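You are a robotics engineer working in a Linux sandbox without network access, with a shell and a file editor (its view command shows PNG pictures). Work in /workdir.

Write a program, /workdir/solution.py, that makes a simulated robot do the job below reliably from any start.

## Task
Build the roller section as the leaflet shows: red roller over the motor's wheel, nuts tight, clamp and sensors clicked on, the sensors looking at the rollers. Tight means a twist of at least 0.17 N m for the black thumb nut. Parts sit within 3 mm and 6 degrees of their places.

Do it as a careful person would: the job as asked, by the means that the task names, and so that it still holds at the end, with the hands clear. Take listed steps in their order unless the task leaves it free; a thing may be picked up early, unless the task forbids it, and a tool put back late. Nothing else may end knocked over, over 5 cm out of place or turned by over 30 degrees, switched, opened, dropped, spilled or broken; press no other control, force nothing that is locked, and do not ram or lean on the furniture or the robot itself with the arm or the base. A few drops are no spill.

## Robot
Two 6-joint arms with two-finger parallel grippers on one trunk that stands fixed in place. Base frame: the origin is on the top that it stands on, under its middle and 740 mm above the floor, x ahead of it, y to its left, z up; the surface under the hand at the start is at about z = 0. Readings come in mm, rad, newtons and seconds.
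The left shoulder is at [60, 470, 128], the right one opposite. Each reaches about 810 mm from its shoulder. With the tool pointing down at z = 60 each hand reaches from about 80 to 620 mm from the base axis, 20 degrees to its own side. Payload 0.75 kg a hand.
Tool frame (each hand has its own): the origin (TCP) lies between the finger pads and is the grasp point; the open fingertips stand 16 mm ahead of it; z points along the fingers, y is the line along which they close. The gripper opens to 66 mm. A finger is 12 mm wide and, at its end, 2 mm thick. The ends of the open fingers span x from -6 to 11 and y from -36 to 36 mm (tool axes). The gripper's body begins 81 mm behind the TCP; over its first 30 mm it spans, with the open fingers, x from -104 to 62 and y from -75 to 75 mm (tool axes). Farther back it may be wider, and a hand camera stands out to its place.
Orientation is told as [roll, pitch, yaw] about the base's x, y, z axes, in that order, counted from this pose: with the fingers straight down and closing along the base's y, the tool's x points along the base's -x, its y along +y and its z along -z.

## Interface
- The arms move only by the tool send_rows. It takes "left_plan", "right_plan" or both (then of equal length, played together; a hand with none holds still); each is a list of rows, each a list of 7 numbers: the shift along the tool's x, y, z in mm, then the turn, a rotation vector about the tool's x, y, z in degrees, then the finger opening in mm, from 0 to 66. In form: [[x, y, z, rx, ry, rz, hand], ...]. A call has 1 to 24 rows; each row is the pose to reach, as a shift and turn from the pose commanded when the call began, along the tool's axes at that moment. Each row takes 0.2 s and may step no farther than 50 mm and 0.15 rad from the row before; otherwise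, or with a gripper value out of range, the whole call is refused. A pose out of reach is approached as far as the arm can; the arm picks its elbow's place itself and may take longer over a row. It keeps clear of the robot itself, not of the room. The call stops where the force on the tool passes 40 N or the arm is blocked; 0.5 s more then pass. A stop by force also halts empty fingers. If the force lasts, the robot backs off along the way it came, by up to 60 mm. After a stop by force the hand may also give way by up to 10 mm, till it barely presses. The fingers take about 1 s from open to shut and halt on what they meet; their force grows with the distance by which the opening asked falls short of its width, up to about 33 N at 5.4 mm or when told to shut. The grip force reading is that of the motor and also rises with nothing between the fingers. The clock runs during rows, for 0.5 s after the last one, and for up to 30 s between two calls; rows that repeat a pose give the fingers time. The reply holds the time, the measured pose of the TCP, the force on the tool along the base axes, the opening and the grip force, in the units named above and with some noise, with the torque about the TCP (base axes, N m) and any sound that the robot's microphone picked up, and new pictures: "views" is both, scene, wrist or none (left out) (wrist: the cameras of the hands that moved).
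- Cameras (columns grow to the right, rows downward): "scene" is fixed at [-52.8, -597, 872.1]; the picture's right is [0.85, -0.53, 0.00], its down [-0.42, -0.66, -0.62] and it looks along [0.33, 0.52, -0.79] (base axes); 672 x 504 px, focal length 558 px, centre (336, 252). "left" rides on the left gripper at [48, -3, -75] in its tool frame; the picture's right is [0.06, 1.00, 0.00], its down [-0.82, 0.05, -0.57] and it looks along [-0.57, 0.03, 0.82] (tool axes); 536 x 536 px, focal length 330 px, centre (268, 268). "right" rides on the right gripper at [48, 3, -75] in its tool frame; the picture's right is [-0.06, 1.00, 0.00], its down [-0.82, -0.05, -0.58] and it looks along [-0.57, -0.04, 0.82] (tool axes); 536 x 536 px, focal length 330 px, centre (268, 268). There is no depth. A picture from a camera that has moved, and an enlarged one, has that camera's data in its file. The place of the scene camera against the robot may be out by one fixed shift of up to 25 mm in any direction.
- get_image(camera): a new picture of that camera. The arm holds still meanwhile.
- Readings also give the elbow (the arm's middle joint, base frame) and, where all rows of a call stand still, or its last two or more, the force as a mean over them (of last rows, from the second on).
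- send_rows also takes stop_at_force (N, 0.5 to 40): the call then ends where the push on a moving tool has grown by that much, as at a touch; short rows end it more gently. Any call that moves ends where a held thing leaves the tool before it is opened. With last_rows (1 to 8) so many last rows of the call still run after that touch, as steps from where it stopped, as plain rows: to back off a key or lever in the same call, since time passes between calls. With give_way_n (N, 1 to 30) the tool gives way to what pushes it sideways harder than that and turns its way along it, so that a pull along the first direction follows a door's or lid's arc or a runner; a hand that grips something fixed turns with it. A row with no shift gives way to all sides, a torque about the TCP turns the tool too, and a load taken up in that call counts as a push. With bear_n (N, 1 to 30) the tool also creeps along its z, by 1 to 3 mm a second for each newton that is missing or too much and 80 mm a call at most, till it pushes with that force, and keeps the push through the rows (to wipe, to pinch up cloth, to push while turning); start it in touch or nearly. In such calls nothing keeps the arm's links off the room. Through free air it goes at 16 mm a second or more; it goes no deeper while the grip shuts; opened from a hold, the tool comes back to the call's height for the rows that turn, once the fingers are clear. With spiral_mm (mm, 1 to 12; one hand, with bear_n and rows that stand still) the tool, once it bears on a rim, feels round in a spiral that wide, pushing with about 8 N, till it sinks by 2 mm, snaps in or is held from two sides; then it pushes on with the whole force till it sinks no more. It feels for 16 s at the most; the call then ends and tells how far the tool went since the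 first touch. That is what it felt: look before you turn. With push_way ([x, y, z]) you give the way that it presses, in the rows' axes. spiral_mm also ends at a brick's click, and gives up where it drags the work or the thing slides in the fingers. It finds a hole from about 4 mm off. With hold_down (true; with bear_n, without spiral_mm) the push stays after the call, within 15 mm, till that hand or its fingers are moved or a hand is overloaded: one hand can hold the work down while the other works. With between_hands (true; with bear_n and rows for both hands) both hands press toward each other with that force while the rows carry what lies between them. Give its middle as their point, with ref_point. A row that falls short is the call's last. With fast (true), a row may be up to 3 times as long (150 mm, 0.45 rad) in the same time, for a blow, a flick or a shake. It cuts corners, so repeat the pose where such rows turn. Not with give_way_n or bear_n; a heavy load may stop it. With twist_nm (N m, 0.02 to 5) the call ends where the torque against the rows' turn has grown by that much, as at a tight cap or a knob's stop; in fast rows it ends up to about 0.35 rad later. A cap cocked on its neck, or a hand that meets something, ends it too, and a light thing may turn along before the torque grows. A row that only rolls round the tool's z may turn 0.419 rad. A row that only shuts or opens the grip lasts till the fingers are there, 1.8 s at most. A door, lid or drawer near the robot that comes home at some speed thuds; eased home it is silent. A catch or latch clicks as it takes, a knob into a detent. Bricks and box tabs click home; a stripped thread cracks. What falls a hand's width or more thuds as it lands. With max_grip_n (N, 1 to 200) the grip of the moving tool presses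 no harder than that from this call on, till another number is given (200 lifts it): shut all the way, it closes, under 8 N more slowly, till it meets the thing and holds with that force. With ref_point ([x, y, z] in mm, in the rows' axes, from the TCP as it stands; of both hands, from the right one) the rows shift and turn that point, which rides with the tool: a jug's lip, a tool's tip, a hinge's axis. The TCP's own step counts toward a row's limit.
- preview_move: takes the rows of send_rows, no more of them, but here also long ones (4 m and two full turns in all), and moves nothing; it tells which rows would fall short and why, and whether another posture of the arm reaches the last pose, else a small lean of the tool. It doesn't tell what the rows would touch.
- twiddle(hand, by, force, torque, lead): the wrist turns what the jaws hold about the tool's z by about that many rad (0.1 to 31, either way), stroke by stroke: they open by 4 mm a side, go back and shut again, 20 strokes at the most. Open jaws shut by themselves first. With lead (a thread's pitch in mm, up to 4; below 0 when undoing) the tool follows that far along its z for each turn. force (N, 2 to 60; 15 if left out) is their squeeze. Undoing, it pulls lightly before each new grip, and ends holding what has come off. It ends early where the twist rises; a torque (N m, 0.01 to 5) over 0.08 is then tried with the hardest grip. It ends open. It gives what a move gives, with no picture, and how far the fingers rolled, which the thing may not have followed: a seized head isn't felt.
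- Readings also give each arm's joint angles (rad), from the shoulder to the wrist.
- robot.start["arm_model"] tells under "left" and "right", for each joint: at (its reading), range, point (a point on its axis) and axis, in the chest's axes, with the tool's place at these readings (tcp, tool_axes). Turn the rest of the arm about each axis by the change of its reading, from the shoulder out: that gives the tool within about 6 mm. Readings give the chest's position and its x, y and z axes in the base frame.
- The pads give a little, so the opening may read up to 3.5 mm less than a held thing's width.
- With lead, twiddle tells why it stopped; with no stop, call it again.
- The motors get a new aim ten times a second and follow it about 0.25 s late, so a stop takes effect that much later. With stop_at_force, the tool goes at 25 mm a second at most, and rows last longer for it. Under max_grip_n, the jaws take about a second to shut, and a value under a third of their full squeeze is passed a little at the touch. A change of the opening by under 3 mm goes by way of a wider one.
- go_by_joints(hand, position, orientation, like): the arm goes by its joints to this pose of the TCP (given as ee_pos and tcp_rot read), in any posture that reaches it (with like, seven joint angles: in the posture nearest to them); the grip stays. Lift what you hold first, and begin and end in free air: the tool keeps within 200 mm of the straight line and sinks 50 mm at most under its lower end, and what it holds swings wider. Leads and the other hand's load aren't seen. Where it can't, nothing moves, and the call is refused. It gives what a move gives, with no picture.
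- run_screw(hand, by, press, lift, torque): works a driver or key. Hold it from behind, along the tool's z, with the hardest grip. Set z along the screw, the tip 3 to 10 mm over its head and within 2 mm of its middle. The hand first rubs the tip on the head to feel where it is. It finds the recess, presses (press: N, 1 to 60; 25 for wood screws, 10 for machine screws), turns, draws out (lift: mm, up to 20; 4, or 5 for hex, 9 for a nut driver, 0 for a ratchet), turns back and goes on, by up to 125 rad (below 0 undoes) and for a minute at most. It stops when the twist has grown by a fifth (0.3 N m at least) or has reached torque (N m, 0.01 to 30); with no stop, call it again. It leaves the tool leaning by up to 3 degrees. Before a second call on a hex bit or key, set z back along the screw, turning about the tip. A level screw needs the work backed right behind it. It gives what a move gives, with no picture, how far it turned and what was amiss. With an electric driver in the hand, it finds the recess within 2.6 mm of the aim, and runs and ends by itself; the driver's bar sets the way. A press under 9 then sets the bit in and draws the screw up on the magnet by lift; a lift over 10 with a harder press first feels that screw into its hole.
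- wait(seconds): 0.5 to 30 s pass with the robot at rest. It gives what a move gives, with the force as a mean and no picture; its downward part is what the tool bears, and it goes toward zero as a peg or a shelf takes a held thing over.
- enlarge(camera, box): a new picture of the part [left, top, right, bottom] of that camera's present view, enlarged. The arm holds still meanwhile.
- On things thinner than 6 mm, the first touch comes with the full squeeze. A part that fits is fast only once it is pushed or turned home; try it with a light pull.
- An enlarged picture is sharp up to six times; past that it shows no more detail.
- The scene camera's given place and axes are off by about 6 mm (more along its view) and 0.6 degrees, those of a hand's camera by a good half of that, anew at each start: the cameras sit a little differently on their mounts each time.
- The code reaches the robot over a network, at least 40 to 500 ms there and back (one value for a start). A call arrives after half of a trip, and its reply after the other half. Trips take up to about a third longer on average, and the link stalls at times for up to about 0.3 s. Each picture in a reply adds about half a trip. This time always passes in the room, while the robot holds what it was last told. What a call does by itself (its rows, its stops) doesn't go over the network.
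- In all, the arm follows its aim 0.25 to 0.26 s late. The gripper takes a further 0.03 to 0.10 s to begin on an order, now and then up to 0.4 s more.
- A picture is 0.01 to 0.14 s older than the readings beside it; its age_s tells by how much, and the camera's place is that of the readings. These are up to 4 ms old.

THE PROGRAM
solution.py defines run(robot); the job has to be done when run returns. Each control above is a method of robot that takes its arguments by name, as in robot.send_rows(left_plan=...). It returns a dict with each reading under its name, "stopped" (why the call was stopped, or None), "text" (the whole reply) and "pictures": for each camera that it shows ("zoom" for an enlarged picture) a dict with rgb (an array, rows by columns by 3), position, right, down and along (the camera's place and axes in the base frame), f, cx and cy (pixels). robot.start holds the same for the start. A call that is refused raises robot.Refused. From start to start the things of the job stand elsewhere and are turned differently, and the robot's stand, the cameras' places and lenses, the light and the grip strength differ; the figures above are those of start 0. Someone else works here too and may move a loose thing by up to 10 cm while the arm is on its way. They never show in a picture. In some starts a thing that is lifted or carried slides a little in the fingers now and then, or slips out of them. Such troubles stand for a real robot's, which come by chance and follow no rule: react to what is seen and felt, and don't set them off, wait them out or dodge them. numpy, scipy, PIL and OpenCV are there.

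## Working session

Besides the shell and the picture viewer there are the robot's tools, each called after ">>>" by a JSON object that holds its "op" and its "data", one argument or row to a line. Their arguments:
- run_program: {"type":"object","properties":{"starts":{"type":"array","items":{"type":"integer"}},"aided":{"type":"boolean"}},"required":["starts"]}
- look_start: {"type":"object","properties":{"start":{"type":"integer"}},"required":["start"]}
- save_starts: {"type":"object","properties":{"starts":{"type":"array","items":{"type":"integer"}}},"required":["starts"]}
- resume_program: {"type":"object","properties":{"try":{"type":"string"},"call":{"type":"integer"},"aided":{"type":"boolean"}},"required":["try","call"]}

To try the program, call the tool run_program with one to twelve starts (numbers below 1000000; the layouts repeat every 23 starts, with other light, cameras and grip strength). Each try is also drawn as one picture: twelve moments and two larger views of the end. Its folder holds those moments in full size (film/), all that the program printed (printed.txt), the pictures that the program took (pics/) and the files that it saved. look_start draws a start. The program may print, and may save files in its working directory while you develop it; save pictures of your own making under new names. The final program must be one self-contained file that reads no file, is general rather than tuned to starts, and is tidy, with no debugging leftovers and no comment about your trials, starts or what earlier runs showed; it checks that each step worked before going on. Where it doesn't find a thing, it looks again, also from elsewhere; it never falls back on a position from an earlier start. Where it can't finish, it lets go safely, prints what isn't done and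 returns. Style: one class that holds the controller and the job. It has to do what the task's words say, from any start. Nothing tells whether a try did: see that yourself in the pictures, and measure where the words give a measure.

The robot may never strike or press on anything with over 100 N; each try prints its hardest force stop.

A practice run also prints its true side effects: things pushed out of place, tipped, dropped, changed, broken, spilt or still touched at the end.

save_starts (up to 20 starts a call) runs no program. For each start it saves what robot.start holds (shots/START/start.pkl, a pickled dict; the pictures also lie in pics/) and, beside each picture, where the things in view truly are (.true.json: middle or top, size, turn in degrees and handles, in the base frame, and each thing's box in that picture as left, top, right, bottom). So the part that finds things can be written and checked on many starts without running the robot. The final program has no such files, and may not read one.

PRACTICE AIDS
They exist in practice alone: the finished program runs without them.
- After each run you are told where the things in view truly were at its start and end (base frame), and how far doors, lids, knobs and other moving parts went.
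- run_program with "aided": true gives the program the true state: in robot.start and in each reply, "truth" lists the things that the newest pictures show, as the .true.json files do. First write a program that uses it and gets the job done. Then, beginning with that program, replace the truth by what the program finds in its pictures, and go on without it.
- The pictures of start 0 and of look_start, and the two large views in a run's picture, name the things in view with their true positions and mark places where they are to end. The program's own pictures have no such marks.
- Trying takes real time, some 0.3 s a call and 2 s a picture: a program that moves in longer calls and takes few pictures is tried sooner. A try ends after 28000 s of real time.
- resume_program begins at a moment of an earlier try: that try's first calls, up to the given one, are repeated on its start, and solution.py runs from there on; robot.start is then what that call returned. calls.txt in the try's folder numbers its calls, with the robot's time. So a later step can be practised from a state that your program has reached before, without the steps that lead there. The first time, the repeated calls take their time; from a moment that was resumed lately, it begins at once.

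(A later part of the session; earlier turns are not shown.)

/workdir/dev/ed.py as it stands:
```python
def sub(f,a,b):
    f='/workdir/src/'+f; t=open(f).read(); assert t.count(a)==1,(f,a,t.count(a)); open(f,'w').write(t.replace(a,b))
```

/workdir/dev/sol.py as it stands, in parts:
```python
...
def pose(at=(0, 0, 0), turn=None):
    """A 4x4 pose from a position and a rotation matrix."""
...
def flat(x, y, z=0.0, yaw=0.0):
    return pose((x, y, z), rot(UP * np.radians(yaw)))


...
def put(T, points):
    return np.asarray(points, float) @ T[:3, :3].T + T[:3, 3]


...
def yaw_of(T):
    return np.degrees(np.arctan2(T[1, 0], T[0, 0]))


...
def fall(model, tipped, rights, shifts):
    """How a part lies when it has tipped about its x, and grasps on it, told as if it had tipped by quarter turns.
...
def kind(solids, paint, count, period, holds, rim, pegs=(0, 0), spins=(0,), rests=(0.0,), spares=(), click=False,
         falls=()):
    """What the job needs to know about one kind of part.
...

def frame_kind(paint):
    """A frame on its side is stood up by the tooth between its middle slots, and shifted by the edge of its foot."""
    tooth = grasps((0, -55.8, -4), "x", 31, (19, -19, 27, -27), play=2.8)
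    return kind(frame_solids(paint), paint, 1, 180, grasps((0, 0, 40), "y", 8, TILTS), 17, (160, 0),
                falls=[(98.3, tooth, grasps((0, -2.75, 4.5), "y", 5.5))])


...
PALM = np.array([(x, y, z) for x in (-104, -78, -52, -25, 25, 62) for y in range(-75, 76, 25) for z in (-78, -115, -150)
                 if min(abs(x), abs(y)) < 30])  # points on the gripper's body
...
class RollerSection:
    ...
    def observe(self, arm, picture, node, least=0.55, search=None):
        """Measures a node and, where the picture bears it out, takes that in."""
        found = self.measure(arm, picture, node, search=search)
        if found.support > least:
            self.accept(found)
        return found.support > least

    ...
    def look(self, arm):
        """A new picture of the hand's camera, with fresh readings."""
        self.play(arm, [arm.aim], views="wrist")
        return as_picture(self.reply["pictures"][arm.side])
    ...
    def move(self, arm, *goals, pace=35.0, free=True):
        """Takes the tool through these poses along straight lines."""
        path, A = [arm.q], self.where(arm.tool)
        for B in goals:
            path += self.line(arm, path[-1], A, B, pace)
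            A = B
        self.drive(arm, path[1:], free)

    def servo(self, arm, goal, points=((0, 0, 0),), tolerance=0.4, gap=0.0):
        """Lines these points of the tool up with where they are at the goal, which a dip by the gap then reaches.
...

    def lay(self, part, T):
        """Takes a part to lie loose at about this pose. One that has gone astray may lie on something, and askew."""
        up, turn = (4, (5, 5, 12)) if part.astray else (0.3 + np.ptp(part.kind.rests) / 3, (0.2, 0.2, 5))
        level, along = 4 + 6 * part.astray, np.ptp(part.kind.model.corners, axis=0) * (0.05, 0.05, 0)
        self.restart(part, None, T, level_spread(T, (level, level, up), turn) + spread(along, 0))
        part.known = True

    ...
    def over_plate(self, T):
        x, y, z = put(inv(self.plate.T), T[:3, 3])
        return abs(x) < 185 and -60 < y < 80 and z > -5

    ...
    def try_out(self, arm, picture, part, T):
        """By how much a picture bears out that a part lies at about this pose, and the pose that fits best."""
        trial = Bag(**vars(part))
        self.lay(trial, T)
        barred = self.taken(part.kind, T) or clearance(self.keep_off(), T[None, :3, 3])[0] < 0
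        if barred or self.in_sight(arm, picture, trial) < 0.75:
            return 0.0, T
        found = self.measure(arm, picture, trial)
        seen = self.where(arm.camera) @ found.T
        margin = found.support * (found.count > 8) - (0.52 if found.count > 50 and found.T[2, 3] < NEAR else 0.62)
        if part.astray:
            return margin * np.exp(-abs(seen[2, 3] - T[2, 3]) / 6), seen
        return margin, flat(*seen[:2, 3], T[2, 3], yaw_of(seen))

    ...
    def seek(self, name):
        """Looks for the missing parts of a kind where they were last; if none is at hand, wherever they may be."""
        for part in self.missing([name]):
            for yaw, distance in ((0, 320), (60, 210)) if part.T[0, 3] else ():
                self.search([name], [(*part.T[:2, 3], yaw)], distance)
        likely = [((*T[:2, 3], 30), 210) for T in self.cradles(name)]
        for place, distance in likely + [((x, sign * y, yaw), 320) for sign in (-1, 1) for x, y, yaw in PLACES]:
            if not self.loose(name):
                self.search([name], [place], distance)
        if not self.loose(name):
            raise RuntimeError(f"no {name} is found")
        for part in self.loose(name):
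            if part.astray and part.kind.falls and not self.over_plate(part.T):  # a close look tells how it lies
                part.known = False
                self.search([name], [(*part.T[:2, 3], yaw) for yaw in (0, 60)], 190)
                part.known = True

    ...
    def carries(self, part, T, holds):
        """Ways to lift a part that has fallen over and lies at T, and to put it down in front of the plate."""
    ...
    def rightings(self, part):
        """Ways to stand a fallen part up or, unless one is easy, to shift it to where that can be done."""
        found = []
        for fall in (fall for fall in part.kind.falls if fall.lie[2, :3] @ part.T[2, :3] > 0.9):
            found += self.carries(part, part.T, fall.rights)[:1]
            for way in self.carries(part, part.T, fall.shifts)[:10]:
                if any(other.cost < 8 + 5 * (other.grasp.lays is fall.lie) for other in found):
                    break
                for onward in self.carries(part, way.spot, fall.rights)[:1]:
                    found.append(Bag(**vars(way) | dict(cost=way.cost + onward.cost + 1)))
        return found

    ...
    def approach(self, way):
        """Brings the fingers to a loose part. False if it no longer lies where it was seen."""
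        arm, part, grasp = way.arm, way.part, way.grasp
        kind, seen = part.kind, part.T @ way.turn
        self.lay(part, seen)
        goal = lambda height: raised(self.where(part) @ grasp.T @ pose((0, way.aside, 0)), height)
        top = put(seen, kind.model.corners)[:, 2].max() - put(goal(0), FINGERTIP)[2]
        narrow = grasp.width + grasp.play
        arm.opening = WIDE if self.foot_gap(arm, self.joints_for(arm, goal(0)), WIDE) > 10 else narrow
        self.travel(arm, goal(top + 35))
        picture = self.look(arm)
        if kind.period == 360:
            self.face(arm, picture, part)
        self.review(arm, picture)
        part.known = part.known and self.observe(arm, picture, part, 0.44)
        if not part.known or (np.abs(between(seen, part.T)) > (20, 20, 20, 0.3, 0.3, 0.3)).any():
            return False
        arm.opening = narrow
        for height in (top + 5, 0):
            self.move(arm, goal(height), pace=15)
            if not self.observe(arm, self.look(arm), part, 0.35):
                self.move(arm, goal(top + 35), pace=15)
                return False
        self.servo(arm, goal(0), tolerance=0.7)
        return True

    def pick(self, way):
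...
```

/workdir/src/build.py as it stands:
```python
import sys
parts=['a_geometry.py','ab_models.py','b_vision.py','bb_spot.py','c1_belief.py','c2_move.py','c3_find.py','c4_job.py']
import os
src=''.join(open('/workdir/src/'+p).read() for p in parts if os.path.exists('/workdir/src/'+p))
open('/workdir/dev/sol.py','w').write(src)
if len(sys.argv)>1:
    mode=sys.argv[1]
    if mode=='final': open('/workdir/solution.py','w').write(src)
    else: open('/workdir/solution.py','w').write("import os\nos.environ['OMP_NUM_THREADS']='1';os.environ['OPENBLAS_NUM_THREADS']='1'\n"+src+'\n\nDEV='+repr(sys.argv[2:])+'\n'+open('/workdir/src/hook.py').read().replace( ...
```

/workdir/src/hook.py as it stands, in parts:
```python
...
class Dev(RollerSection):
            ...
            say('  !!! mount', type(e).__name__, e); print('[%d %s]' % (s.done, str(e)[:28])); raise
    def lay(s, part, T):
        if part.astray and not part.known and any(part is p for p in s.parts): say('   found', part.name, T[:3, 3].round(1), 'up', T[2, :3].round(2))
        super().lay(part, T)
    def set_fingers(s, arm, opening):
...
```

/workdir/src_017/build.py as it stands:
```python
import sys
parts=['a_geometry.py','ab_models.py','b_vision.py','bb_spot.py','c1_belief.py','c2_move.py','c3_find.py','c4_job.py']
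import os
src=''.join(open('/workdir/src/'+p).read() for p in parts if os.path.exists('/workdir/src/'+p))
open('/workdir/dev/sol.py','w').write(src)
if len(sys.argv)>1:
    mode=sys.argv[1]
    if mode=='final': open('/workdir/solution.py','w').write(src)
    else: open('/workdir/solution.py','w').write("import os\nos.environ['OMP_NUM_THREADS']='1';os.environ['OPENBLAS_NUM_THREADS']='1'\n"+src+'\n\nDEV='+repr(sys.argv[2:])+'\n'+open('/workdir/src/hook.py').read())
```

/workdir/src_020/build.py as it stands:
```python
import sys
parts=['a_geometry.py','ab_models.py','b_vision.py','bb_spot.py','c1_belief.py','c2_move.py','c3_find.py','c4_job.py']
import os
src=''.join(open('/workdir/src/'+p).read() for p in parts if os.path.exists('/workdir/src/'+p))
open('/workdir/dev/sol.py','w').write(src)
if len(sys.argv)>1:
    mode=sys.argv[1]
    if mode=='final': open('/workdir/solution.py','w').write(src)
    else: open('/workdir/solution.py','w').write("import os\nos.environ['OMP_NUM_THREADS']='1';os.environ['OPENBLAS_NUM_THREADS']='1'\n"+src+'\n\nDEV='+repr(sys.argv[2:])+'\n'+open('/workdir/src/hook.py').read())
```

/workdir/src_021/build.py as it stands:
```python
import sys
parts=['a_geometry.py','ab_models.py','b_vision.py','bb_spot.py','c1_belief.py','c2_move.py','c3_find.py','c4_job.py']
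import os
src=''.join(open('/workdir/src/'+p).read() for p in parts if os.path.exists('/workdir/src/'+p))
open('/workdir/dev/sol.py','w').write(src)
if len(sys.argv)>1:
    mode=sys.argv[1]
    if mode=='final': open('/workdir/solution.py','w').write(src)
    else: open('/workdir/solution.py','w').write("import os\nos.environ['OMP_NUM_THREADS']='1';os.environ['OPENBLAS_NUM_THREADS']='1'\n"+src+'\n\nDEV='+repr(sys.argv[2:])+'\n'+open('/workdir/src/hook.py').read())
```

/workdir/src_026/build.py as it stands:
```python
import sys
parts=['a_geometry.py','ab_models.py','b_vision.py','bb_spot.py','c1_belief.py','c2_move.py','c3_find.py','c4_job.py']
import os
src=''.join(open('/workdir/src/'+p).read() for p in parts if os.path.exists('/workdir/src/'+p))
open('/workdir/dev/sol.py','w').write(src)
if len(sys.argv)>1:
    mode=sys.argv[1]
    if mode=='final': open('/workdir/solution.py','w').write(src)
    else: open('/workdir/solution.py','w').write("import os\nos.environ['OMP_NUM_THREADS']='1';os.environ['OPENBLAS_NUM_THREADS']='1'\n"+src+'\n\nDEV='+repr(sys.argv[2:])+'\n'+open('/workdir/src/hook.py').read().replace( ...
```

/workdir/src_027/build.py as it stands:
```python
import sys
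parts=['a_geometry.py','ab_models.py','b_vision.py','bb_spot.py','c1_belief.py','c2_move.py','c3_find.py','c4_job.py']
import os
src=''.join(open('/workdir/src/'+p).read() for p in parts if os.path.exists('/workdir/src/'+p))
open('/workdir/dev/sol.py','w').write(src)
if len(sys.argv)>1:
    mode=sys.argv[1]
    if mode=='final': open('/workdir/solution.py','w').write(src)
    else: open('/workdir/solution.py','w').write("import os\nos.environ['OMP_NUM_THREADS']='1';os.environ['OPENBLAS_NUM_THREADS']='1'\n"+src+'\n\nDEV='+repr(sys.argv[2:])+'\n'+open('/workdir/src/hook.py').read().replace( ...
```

```bash
cd /workdir/src; cat ../dev/ed.py; cat ../dev/plan_test.py | head -40; sed -n '/^def yaw_of/,+3p' a_geometry.py; sed -n '/^def hand_points/,+6p' ab_models.py | head -8; grep -n "hand_points\|PALM" *.py | grep -v "^experiments\|hook" | cut -c1-140
```

```text
def sub(f,a,b):
    f='/workdir/src/'+f; t=open(f).read(); assert t.count(a)==1,(f,a,t.count(a)); open(f,'w').write(t.replace(a,b))
from tools import *
from multiprocessing import Pool
class R: pass
only=[a for a in sys.argv[1:] if not a.isdigit()]
def one(s):
    r=R(); r.start=start(s); job=RollerSection(r); out=[]
    job.plate.known=True; job.middle=-10 if s%23 in (8,17,22) else 40; job.plate.T=flat(304,-10 if s%23 in (8,17,22) else 40,16,-90)
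    for n,T in truth(s):
        p=[p for p in job.parts if p.name==n and not p.known][0]; job.lay(p,T)
    for name,seat,car in STEPS:
        if not job.loose(name): out.append('%d %s not in truth'%(s,name)); continue
        t0=time.time(); S=job.plate.T@seat
        if only and not any(o in name for o in only):
            p=job.loose(name)[0]; p.parent=job.plate; p.T=seat; continue
        try: w=job.choose(job.loose(name),S)
        except RuntimeError as e:
            out.append('%d !!! %s %s'%(s,e,[p.T[:2,3] for p in job.loose(name)])); p=job.loose(name)[0]; p.parent=job.plate; p.T=seat; continue
        T=w.part.T@w.turn@w.grasp.T; U=(S if w.spot is None else w.spot)@w.grasp.T; q=job.reaches(w.arm,T)
        out.append('%d %s %s cost %.1f w %d at %s tilt %.0f aside %.0f foot %.0f wall %.0f q %s place tilt %.0f %s %.1fs'%(s,name,w.arm.side[0],w.cost,w.grasp.width,w.part.T[:2,3].round(),np.degrees(np.arccos(-T[2,2]-1e-9)),w.aside,job.foot_gap(w.arm,q,w.grasp.width+w.grasp.play),job.wall_gap(w.arm,q),q[[1,2,5]],np.degrees(np.arccos(-U[2,2]-1e-9)),'' if w.spot is None else 'RELAY %s %d'%(w.spot[:2,3],yaw_of(w.spot)),time.time()-t0))
        w.part.parent=job.plate; w.part.T=seat
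    return out
if __name__=='__main__':
    with Pool(2) as p:
        for out in p.imap(one,[int(a) for a in sys.argv[1:] if a.isdigit()]): print('\n'.join(out),flush=True)
def yaw_of(T):
    return np.degrees(np.arctan2(T[1, 0], T[0, 0]))


def hand_points(opening):
    """Points on the outside of the gripper, in the tool's axes."""
    finger = [(x, s * (opening / 2 + y), z) for s in (-1, 1) for z in np.linspace(16, -50, 9)
              for x in (7.8 + 0.23 * (16 - z), 3, -2.1 - 0.33 * (16 - z)) for y in (0.5, 2 + 0.36 * (16 - z))]
    return np.vstack([finger, PALM])


ab_models.py:137:PALM = np.array([(x, y, z) for x in (-104, -78, -52, -25, 25, 62) for y in range(-75, 76, 25) for z in (-78, -115, -150)
ab_models.py:190:def hand_points(opening):
ab_models.py:194:    return np.vstack([finger, PALM])
c2_move.py:189:                           for s in (-1, 0, 1) for x, y, z in ((3, 2, 16), (-12, 14, -15), (15, 14, -15))] + [*PALM])
c2_move.py:234:            q, hand = self.reaches(arm, T), put(T, hand_points(WIDE))
c4_job.py:14:        if tilt > lean or stretch > 640 or put(T, PALM)[:, 2].min() < 10:
c4_job.py:20:        gaps = self.wall_gap(arm, 0.6 * q + 0.4 * above), clearance(self.keep_off(), put(high, hand_points(WIDE))).min()
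c4_job.py:29:            room = clearance(obstacles, put(T, hand_points(grasp.width + grasp.play) + (0, aside, 0))).min()
```

```bash
cd /workdir/dev; (cd ../src_027 && mkdir -p /tmp/old && cp -r . /tmp/old/src) ; cp sol.py /tmp/sol_028.py; PYTHONPATH=/workdir/dev python - <<'E'
from ed import sub
sub('ab_models.py','''PALM = np.array([(x, y, z) for x in (-104, -78, -52, -25, 25, 62) for y in range(-75, 76, 25) for z in (-78, -115, -150)
                 if min(abs(x), abs(y)) < 30])  # points on the gripper's body
''','''PALM = np.array([(x, y, z) for z, pitch in ((-78, 12.5), (-115, 25), (-150, 25))  # points on the gripper's body
                 for x in (*np.arange(-104, 50, 1.04 * pitch), 62) for y in np.arange(-75, 76, pitch)
                 if min(abs(x), abs(y)) < 30])
''')
sub('ab_models.py','''def frame_kind(paint):''','''def settled(kind, T):
    """For a part that can fall over: the pose flat on the table that T is close to, or None."""
    for lie in [np.eye(4)] * bool(kind.falls) + [fall.lie for fall in kind.falls]:
        if np.abs(put(T, kind.model.corners) - put(lie, kind.model.corners))[:, 2].max() < 2.5:
            return flat(*T[:2, 3], 0, yaw_of(T)) @ lie
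    return None


def frame_kind(paint):''')
sub('c3_find.py','''    def lay(self, part, T):
        """Takes a part to lie loose at about this pose. One that has gone astray may lie on something, and askew."""
        up, turn = (4, (5, 5, 12)) if part.astray else (0.3 + np.ptp(part.kind.rests) / 3, (0.2, 0.2, 5))
''','''    def lay(self, part, T, guess=False):
        """Takes a part to lie loose at about this pose. One that has gone astray may lie on something, and askew."""
        rest = settled(part.kind, T) if part.astray and not guess else None
        askew, T = (part.astray, T) if rest is None else (False, rest)
        up, turn = (4, (5, 5, 12)) if askew else (0.3 + np.ptp(part.kind.rests) / 3, (0.2, 0.2, 5))
''')
sub('c3_find.py','self.lay(trial, T)','self.lay(trial, T, guess=True)')
sub('c3_find.py','''            if part.astray and part.kind.falls and not self.over_plate(part.T):  # a close look tells how it lies''',
'''            if part.astray and name == "nut" and not self.over_plate(part.T):  # a close look tells which side is up''')
sub('c4_job.py','''            found += self.carries(part, part.T, fall.rights)[:1]
''','''            found += [] if settled(part.kind, part.T) is None else self.carries(part, part.T, fall.rights)[:1]
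''')
sub('c4_job.py','''        for height in (top + 5, 0):
            self.move(arm, goal(height), pace=15)
            if not self.observe(arm, self.look(arm), part, 0.35):
                self.move(arm, goal(top + 35), pace=15)
                return False
        self.servo(arm, goal(0), tolerance=0.7)
        return True
''','''        for height, exact in [(top + 5, False)] + [(12, True)] * (grasp.play < 5) + [(0, True)]:
            self.move(arm, goal(height), pace=15)
            if not self.observe(arm, self.look(arm), part, 0.35):
                self.move(arm, goal(top + 35), pace=15)
                return False
            if exact:
                self.servo(arm, goal(height), tolerance=0.7)
        return True
''')
E
cd ../src; python build.py final; cp ../solution.py /tmp/new_final.py; cp ../dev/solution_027.py ../solution.py; cd ../dev; awk 'length>120{print FILENAME": "FNR}' /tmp/new_final.py; python -c "
from sol import *
print(len(PALM))"; (time timeout 500 python plan_test.py 0 1 2 3 4 5 6 7 8 9 10 11 12 13 14 15 16 17 18 19 20 21 22 > /tmp/plan_new.txt) 2>&1 | grep real; nproc
```

```text
171
real	0m40.939s
2
```

```bash
mkdir -p /tmp/old/dev && cd /tmp/old/dev && cp /workdir/dev/solution_027.py sol.py && cp /workdir/dev/tools.py . && sed 's/w.grasp.width+w.grasp.play/w.grasp.width+12/' /workdir/dev/plan_test.py > plan_test.py && (time timeout 500 python plan_test.py $(seq 0 22) > /tmp/plan_old.txt) 2>&1 | grep real; sed -i 's/ [0-9.]*s$//' /tmp/plan_old.txt /tmp/plan_new.txt; wc -l /tmp/plan_old.txt /tmp/plan_new.txt; diff <(sed 's/cost [0-9.]* //' /tmp/plan_old.txt) <(sed 's/cost [0-9.]* //' /tmp/plan_new.txt) | cut -c1-150 | head -30; grep -c '!!!' /tmp/plan_old.txt /tmp/plan_new.txt; cd /workdir/dev; timeout 250 python t110.py 2>&1 | tail -15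 | cut -c1-170
```

```text
real	0m39.731s
  460 /tmp/plan_old.txt
  460 /tmp/plan_new.txt
  920 total
/tmp/plan_old.txt:0
/tmp/plan_new.txt:0
nut 400 -250 120 1 right cost 10.9 tilt 0 cam down q [0.57 0.36 1.82 0.   0.97 0.05] shift -> [135. -60.] yaw 120 tilt 0 q [1.38 0.39 1.77 0.   0.99 0.86] palm 96 2.3s
nut 400 -250 180 0 right cost 5.5 tilt 35 cam up q [ 0.8   0.65  1.44 -0.41  1.53 -0.65] RIGHT -> [165.  60.] yaw 180 tilt 45 q [ 1.3   0.45  1.89  1.42  0.19 -1.61] palm
nut 400 -250 180 1 right cost 6.2 tilt 35 cam up q [ 0.79  0.64  1.48 -0.42  1.5  -0.65] RIGHT -> [165.  60.] yaw 180 tilt 45 q [ 1.31  0.46  1.87  1.34  0.19 -1.53] palm
nut 400 -250 240 0 right cost 6.3 tilt 35 cam up q [ 0.9   0.32  2.03 -0.83  0.88 -1.14] RIGHT -> [135.  60.] yaw -150 tilt 45 q [ 1.22  0.53  1.75  1.15  0.64 -1.77] pal
nut 400 -250 240 1 right cost 6.3 tilt 35 cam up q [ 0.88  0.33  2.03 -0.84  0.87 -1.15] RIGHT -> [135.  60.] yaw -150 tilt 45 q [ 1.23  0.53  1.74  1.14  0.64 -1.74] pal
nut 400 -250 300 0 right cost 7.0 tilt 0 cam down q [0.57 0.33 1.85 0.   0.96 0.05] shift -> [195.   0.] yaw -60 tilt 0 q [1.3  0.57 1.44 0.   1.13 0.78] palm 99 2.5s
nut 400 -250 300 1 right cost 8.6 tilt 0 cam down q [0.57 0.36 1.82 0.   0.97 0.05] shift -> [135. -60.] yaw -60 tilt 0 q [1.38 0.39 1.77 0.   0.99 0.86] palm 96 1.9s
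nut 180 0 30 0 right cost 8.0 tilt 0 cam down q [ 1.31  0.56  1.46 -0.    1.12 -0.78] shift -> [135. -30.] yaw 30 tilt 0 q [ 1.39  0.45  1.66 -0.    1.04 -0.7 ] palm 99 2
nut 430 100 30 0 left cost 8.1 tilt 0 cam down q [ 0.79  0.75  1.11 -0.    1.28 -0.26] shift -> [135. -30.] yaw 30 tilt 0 q [1.41 0.68 1.24 0.   1.22 0.36] palm 99 1.6s
[[-3.05  3.05]
 [-1.82  1.22]
 [ 0.03  3.11]
 [-3.05  3.05]
 [-1.83  2.2 ]
 [-3.05  3.05]]
```

```bash
cd /workdir/src; python build.py dev falls pink_frame:-52 / pink_frame:52 / green_frame:-52 / green_frame:52 / pink_frame:-52:front / green_frame:52:front
```

```text
(no output)
```

>>> {"op": "run_program", "data": {
  "starts": [0,1,2,3,4,5]
}}

```text
start 0: the program ran to its end; ended at 106 s after 44 calls; force stops 0; side effects: none; picture: runs/029_start0/film.png
truly, at the start (base frame, mm): gear motor middle [176.0, -264.0, 20.0], turned -73.0 degrees; pink side frame middle [488.0, 209.0, 35.0], turned -88.0 degrees; green side frame middle [471.0, -161.0, 35.0], turned -92.0 degrees; red drive roller middle [329.0, 386.0, 15.0], turned -105.0 degrees; steel roller middle [246.0, 461.0, 15.0], turned -105.0 degrees; steel roller middle [233.0, 413.0, 15.0], turned -105.0 degrees; steel roller middle [219.0, 365.0, 15.0], turned -105.0 degrees; steel roller middle [342.0, 434.0, 15.0], turned -105.0 degrees; steel roller middle [316.0, 338.0, 15.0], turned -105.0 degrees; guide rail middle [276.0, 269.0, 6.0], turned -8.0 degrees; end stop middle [497.0, 509.0, 9.0], turned -93.0 degrees; guide rail middle [320.0, -181.0, 6.0], turned -7.0 degrees; end stop middle [503.0, -376.0, 9.0], turned -95.0 degrees; motor clamp middle [208.0, -378.0, 18.0], turned -110.0 degrees; black thumb nut middle [417.0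, -237.0, 8.0], turned 81.0 degrees; black thumb nut middle [401.0, -285.0, 8.0], turned 60.0 degrees
truly, at the end (base frame, mm): gear motor middle [176.0, -264.0, 20.0], turned -73.0 degrees; pink side frame middle [488.0, 209.0, 35.0], turned -88.0 degrees; green side frame middle [471.0, -161.0, 35.0], turned -92.0 degrees; red drive roller middle [329.0, 386.0, 15.0], turned -105.0 degrees; steel roller middle [246.0, 461.0, 15.0], turned -105.0 degrees; steel roller middle [233.0, 413.0, 15.0], turned -105.0 degrees; steel roller middle [219.0, 365.0, 15.0], turned -105.0 degrees; steel roller middle [342.0, 434.0, 15.0], turned -105.0 degrees; steel roller middle [316.0, 338.0, 15.0], turned -105.0 degrees; guide rail middle [276.0, 269.0, 6.0], turned -8.0 degrees; end stop middle [497.0, 509.0, 9.0], turned -93.0 degrees; guide rail middle [320.0, -181.0, 6.0], turned -7.0 degrees; end stop middle [503.0, -376.0, 9.0], turned -95.0 degrees; motor clamp middle [208.0, -378.0, 18.0], turned -110.0 degrees; black thumb nut middle [417.0, -237.0, 8.0], turned 81.0 degrees; black thumb nut middle [401.0, -285.0, 8.0], turned 60.0 degrees
ts = [self.try_out(arm, picture, missing[-1], T) for T in guesses]
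            ~~~~~~~~~~~~^^^^^^^^^^^^^^^^^^^^^^^^^^^^^^
  File "solution.py", line 1302, in try_out
    self.lay(trial, T, guess=True)
    ~~~~~~~~^^^^^^^^^^^^^^^^^^^^^^
TypeError: Dev.lay() got an unexpected keyword argument 'guess'

start 1: the program ran to its end; ended at 110 s after 44 calls; force stops 0; side effects: none; picture: runs/029_start1/film.png
truly, at the start (base frame, mm): gear motor middle [148.0, -254.0, 20.0], turned -118.0 degrees; pink side frame middle [476.0, 222.0, 35.0], turned -91.0 degrees; green side frame middle [470.0, -182.0, 35.0], turned -89.0 degrees; red drive roller middle [325.0, 456.0, 15.0], turned -76.0 degrees; steel roller middle [216.0, 481.0, 15.0], turned -76.0 degrees; steel roller middle [228.0, 432.0, 15.0], turned -76.0 degrees; steel roller middle [240.0, 384.0, 15.0], turned -76.0 degrees; steel roller middle [314.0, 504.0, 15.0], turned -76.0 degrees; steel roller middle [337.0, 407.0, 15.0], turned -76.0 degrees; guide rail middle [247.0, 266.0, 6.0], turned -9.0 degrees; end stop middle [616.0, 410.0, 9.0], turned -98.0 degrees; guide rail middle [334.0, -221.0, 6.0], turned 4.0 degrees; end stop middle [614.0, -299.0, 9.0], turned -81.0 degrees; motor clamp middle [331.0, -437.0, 18.0], turned -124.0 degrees; black thumb nut middle [408.0, -278.0, 8.0], turned 118.0 degrees; black thumb nut middle [343.0, -372.0, 8.0], turned 67.0 degrees
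truly, at the end (base frame, mm): gear motor middle [148.0, -254.0, 20.0], turned -118.0 degrees; pink side frame middle [476.0, 222.0, 35.0], turned -91.0 degrees; green side frame middle [470.0, -182.0, 35.0], turned -89.0 degrees; red drive roller middle [325.0, 456.0, 15.0], turned -76.0 degrees; steel roller middle [216.0, 481.0, 15.0], turned -76.0 degrees; steel roller middle [228.0, 432.0, 15.0], turned -76.0 degrees; steel roller middle [240.0, 384.0, 15.0], turned -76.0 degrees; steel roller middle [314.0, 504.0, 15.0], turned -76.0 degrees; steel roller middle [337.0, 407.0, 15.0], turned -76.0 degrees; guide rail middle [247.0, 266.0, 6.0], turned -9.0 degrees; end stop middle [616.0, 410.0, 9.0], turned -98.0 degrees; guide rail middle [334.0, -221.0, 6.0], turned 4.0 degrees; end stop middle [614.0, -299.0, 9.0], turned -81.0 degrees; motor clamp middle [331.0, -437.0, 18.0], turned -124.0 degrees; black thumb nut middle [408.0, -278.0, 8.0], turned 118.0 degrees; black thumb nut middle [343.0, -372.0, 8.0], turned 67.0 degrees
ts = [self.try_out(arm, picture, missing[-1], T) for T in guesses]
            ~~~~~~~~~~~~^^^^^^^^^^^^^^^^^^^^^^^^^^^^^^
  File "solution.py", line 1302, in try_out
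    self.lay(trial, T, guess=True)
    ~~~~~~~~^^^^^^^^^^^^^^^^^^^^^^
TypeError: Dev.lay() got an unexpected keyword argument 'guess'

start 2: the program ran to its end; ended at 106 s after 44 calls; force stops 0; side effects: none; picture: runs/029_start2/film.png
truly, at the start (base frame, mm): gear motor middle [128.0, -186.0, 20.0], turned -103.0 degrees; pink side frame middle [489.0, 214.0, 35.0], turned -91.0 degrees; green side frame middle [481.0, -171.0, 35.0], turned -94.0 degrees; red drive roller middle [350.0, 447.0, 15.0], turned -77.0 degrees; steel roller middle [242.0, 473.0, 15.0], turned -77.0 degrees; steel roller middle [253.0, 424.0, 15.0], turned -77.0 degrees; steel roller middle [264.0, 375.0, 15.0], turned -77.0 degrees; steel roller middle [339.0, 496.0, 15.0], turned -77.0 degrees; steel roller middle [362.0, 398.0, 15.0], turned -77.0 degrees; guide rail middle [298.0, 267.0, 6.0], turned -2.0 degrees; guide rail middle [309.0, -184.0, 6.0], turned 0.0 degrees; end stop middle [420.0, -426.0, 9.0], turned -88.0 degrees; black thumb nut middle [424.0, -223.0, 8.0], turned 67.0 degrees; black thumb nut middle [315.0, -338.0, 8.0], turned 68.0 degrees; black thumb nut middle [216.0, -267.0, 8.0], turned 113.0 degrees; end sensor middle [265.0, -246.0, 14.0], turned -93.0 degrees
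truly, at the end (base frame, mm): gear motor middle [128.0, -186.0, 20.0], turned -103.0 degrees; pink side frame middle [489.0, 214.0, 35.0], turned -91.0 degrees; green side frame middle [481.0, -171.0, 35.0], turned -94.0 degrees; red drive roller middle [350.0, 447.0, 15.0], turned -77.0 degrees; steel roller middle [242.0, 473.0, 15.0], turned -77.0 degrees; steel roller middle [253.0, 424.0, 15.0], turned -77.0 degrees; steel roller middle [264.0, 375.0, 15.0], turned -77.0 degrees; steel roller middle [339.0, 496.0, 15.0], turned -77.0 degrees; steel roller middle [362.0, 398.0, 15.0], turned -77.0 degrees; guide rail middle [298.0, 267.0, 6.0], turned -2.0 degrees; end stop middle [512.0, 433.0, 9.0], turned -69.0 degrees; guide rail middle [309.0, -184.0, 6.0], turned 0.0 degrees; end stop middle [420.0, -426.0, 9.0], turned -88.0 degrees; motor clamp middle [308.0, -410.0, 18.0], turned -106.0 degrees; black thumb nut middle [424.0, -223.0, 8.0], turned 67.0 degrees; black thumb nut middle [424.0, -277.0, 8.0], turned 65.0 degrees
ts = [self.try_out(arm, picture, missing[-1], T) for T in guesses]
            ~~~~~~~~~~~~^^^^^^^^^^^^^^^^^^^^^^^^^^^^^^
  File "solution.py", line 1302, in try_out
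    self.lay(trial, T, guess=True)
    ~~~~~~~~^^^^^^^^^^^^^^^^^^^^^^
TypeError: Dev.lay() got an unexpected keyword argument 'guess'

start 3: the program ran to its end; ended at 106 s after 44 calls; force stops 0; side effects: none; picture: runs/029_start3/film.png
truly, at the start (base frame, mm): gear motor middle [153.0, -186.0, 20.0], turned -72.0 degrees; pink side frame middle [472.0, 263.0, 35.0], turned -92.0 degrees; green side frame middle [474.0, -126.0, 35.0], turned -93.0 degrees; red drive roller middle [355.0, 437.0, 15.0], turned -62.0 degrees; steel roller middle [243.0, 435.0, 15.0], turned -62.0 degrees; steel roller middle [266.0, 391.0, 15.0], turned -62.0 degrees; steel roller middle [290.0, 346.0, 15.0], turned -62.0 degrees; steel roller middle [332.0, 481.0, 15.0], turned -62.0 degrees; steel roller middle [378.0, 393.0, 15.0], turned -62.0 degrees; guide rail middle [302.0, 283.0, 6.0], turned -1.0 degrees; end stop middle [589.0, 463.0, 9.0], turned -74.0 degrees; guide rail middle [321.0, -194.0, 6.0], turned -1.0 degrees; end stop middle [521.0, -343.0, 9.0], turned -118.0 degrees; black thumb nut middle [392.0, -243.0, 8.0], turned 106.0 degrees; black thumb nut middle [445.0, -342.0, 8.0], turned 80.0 degrees; black thumb nut middle [423.0, -421.0, 8.0], turned 110.0 degrees
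truly, at the end (base frame, mm): gear motor middle [153.0, -186.0, 20.0], turned -72.0 degrees; pink side frame middle [472.0, 263.0, 35.0], turned -92.0 degrees; green side frame middle [474.0, -126.0, 35.0], turned -93.0 degrees; red drive roller middle [355.0, 437.0, 15.0], turned -62.0 degrees; steel roller middle [243.0, 435.0, 15.0], turned -62.0 degrees; steel roller middle [266.0, 391.0, 15.0], turned -62.0 degrees; steel roller middle [290.0, 346.0, 15.0], turned -62.0 degrees; steel roller middle [332.0, 481.0, 15.0], turned -62.0 degrees; steel roller middle [378.0, 393.0, 15.0], turned -62.0 degrees; guide rail middle [302.0, 283.0, 6.0], turned -1.0 degrees; end stop middle [589.0, 463.0, 9.0], turned -74.0 degrees; guide rail middle [321.0, -194.0, 6.0], turned -1.0 degrees; end stop middle [521.0, -343.0, 9.0], turned -118.0 degrees; motor clamp middle [230.0, -403.0, 18.0], turned -121.0 degrees; black thumb nut middle [392.0, -243.0, 8.0], turned 106.0 degrees; black thumb nut middle [445.0, -342.0, 8.0], turned 80.0 degrees
ts = [self.try_out(arm, picture, missing[-1], T) for T in guesses]
            ~~~~~~~~~~~~^^^^^^^^^^^^^^^^^^^^^^^^^^^^^^
  File "solution.py", line 1302, in try_out
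    self.lay(trial, T, guess=True)
    ~~~~~~~~^^^^^^^^^^^^^^^^^^^^^^
TypeError: Dev.lay() got an unexpected keyword argument 'guess'

start 4: the program ran to its end; ended at 119 s after 44 calls; force stops 0; side effects: none; picture: runs/029_start4/film.png
truly, at the start (base frame, mm): gear motor middle [152.0, -233.0, 20.0], turned -73.0 degrees; pink side frame middle [484.0, 265.0, 35.0], turned -93.0 degrees; green side frame middle [483.0, -147.0, 35.0], turned -93.0 degrees; red drive roller middle [348.0, 426.0, 15.0], turned -84.0 degrees; steel roller middle [243.0, 465.0, 15.0], turned -84.0 degrees; steel roller middle [248.0, 415.0, 15.0], turned -84.0 degrees; steel roller middle [254.0, 366.0, 15.0], turned -84.0 degrees; steel roller middle [342.0, 476.0, 15.0], turned -84.0 degrees; steel roller middle [353.0, 377.0, 15.0], turned -84.0 degrees; guide rail middle [301.0, 267.0, 6.0], turned 8.0 degrees; end stop middle [480.0, 520.0, 9.0], turned -70.0 degrees; guide rail middle [304.0, -226.0, 6.0], turned -3.0 degrees; end stop middle [593.0, -294.0, 9.0], turned -100.0 degrees; motor clamp middle [301.0, -420.0, 18.0], turned -62.0 degrees; black thumb nut middle [345.0, -175.0, 8.0], turned 92.0 degrees; black thumb nut middle [301.0, -354.0, 8.0], turned 86.0 degrees
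truly, at the end (base frame, mm): gear motor middle [152.0, -233.0, 20.0], turned -73.0 degrees; pink side frame middle [484.0, 265.0, 35.0], turned -93.0 degrees; green side frame middle [483.0, -147.0, 35.0], turned -93.0 degrees; red drive roller middle [348.0, 426.0, 15.0], turned -84.0 degrees; steel roller middle [243.0, 465.0, 15.0], turned -84.0 degrees; steel roller middle [248.0, 415.0, 15.0], turned -84.0 degrees; steel roller middle [254.0, 366.0, 15.0], turned -84.0 degrees; steel roller middle [342.0, 476.0, 15.0], turned -84.0 degrees; steel roller middle [353.0, 377.0, 15.0], turned -84.0 degrees; guide rail middle [301.0, 267.0, 6.0], turned 8.0 degrees; end stop middle [480.0, 520.0, 9.0], turned -70.0 degrees; guide rail middle [304.0, -226.0, 6.0], turned -3.0 degrees; end stop middle [593.0, -294.0, 9.0], turned -100.0 degrees; motor clamp middle [301.0, -420.0, 18.0], turned -62.0 degrees; black thumb nut middle [345.0, -175.0, 8.0], turned 92.0 degrees; black thumb nut middle [301.0, -354.0, 8.0], turned 86.0 degrees
ts = [self.try_out(arm, picture, missing[-1], T) for T in guesses]
            ~~~~~~~~~~~~^^^^^^^^^^^^^^^^^^^^^^^^^^^^^^
  File "solution.py", line 1302, in try_out
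    self.lay(trial, T, guess=True)
    ~~~~~~~~^^^^^^^^^^^^^^^^^^^^^^
TypeError: Dev.lay() got an unexpected keyword argument 'guess'

start 5: the program ran to its end; ended at 114 s after 44 calls; force stops 0; side effects: none; picture: runs/029_start5/film.png
truly, at the start (base frame, mm): gear motor middle [137.0, -203.0, 20.0], turned -86.0 degrees; pink side frame middle [473.0, 214.0, 35.0], turned -87.0 degrees; green side frame middle [476.0, -171.0, 35.0], turned -92.0 degrees; red drive roller middle [337.0, 407.0, 15.0], turned -78.0 degrees; steel roller middle [229.0, 435.0, 15.0], turned -78.0 degrees; steel roller middle [240.0, 386.0, 15.0], turned -78.0 degrees; steel roller middle [250.0, 337.0, 15.0], turned -78.0 degrees; steel roller middle [327.0, 456.0, 15.0], turned -78.0 degrees; steel roller middle [348.0, 358.0, 15.0], turned -78.0 degrees; guide rail middle [330.0, 266.0, 6.0], turned 4.0 degrees; end stop middle [505.0, 490.0, 9.0], turned -56.0 degrees; guide rail middle [303.0, -205.0, 6.0], turned -12.0 degrees; end stop middle [466.0, -407.0, 9.0], turned -93.0 degrees; black thumb nut middle [328.0, -312.0, 8.0], turned 77.0 degrees; black thumb nut middle [389.0, -282.0, 8.0], turned 81.0 degrees; black thumb nut middle [389.0, -333.0, 8.0], turned 103.0 degrees
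truly, at the end (base frame, mm): gear motor middle [137.0, -203.0, 20.0], turned -86.0 degrees; pink side frame middle [473.0, 214.0, 35.0], turned -87.0 degrees; green side frame middle [476.0, -171.0, 35.0], turned -92.0 degrees; red drive roller middle [337.0, 407.0, 15.0], turned -78.0 degrees; steel roller middle [229.0, 435.0, 15.0], turned -78.0 degrees; steel roller middle [240.0, 386.0, 15.0], turned -78.0 degrees; steel roller middle [250.0, 337.0, 15.0], turned -78.0 degrees; steel roller middle [327.0, 456.0, 15.0], turned -78.0 degrees; steel roller middle [348.0, 358.0, 15.0], turned -78.0 degrees; guide rail middle [330.0, 266.0, 6.0], turned 4.0 degrees; end stop middle [505.0, 490.0, 9.0], turned -56.0 degrees; guide rail middle [303.0, -205.0, 6.0], turned -12.0 degrees; end stop middle [466.0, -407.0, 9.0], turned -93.0 degrees; black thumb nut middle [328.0, -312.0, 8.0], turned 77.0 degrees; black thumb nut middle [389.0, -282.0, 8.0], turned 81.0 degrees; black thumb nut middle [389.0, -333.0, 8.0], turned 103.0 degrees
ts = [self.try_out(arm, picture, missing[-1], T) for T in guesses]
            ~~~~~~~~~~~~^^^^^^^^^^^^^^^^^^^^^^^^^^^^^^
  File "solution.py", line 1302, in try_out
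    self.lay(trial, T, guess=True)
    ~~~~~~~~^^^^^^^^^^^^^^^^^^^^^^
TypeError: Dev.lay() got an unexpected keyword argument 'guess'
```

```bash
cd /workdir/src; grep -n -A4 "def lay" hook.py; sed -i 's/def lay(self, part, T):/def lay(self, part, T, **k):/; s/super().lay(part, T)/super().lay(part, T, **k)/' hook.py; sed -i 's/def lay(s, part, T):/def lay(s, part, T, **k):/' hook.py; grep -n -A4 "def lay" hook.py; python build.py dev falls pink_frame:-52 / pink_frame:52 / green_frame:-52 / green_frame:52 / pink_frame:-52:front / green_frame:52:front
```

```text
59:    def lay(s, part, T):
60-        if part.astray and not part.known and any(part is p for p in s.parts): say('   found', part.name, T[:3, 3].round(1), 'up', T[2, :3].round(2))
61-        super().lay(part, T)
62-    def set_fingers(s, arm, opening):
63-        super().set_fingers(arm, opening)
59:    def lay(s, part, T, **k):
60-        if part.astray and not part.known and any(part is p for p in s.parts): say('   found', part.name, T[:3, 3].round(1), 'up', T[2, :3].round(2))
61-        super().lay(part, T, **k)
62-    def set_fingers(s, arm, opening):
63-        super().set_fingers(arm, opening)
```

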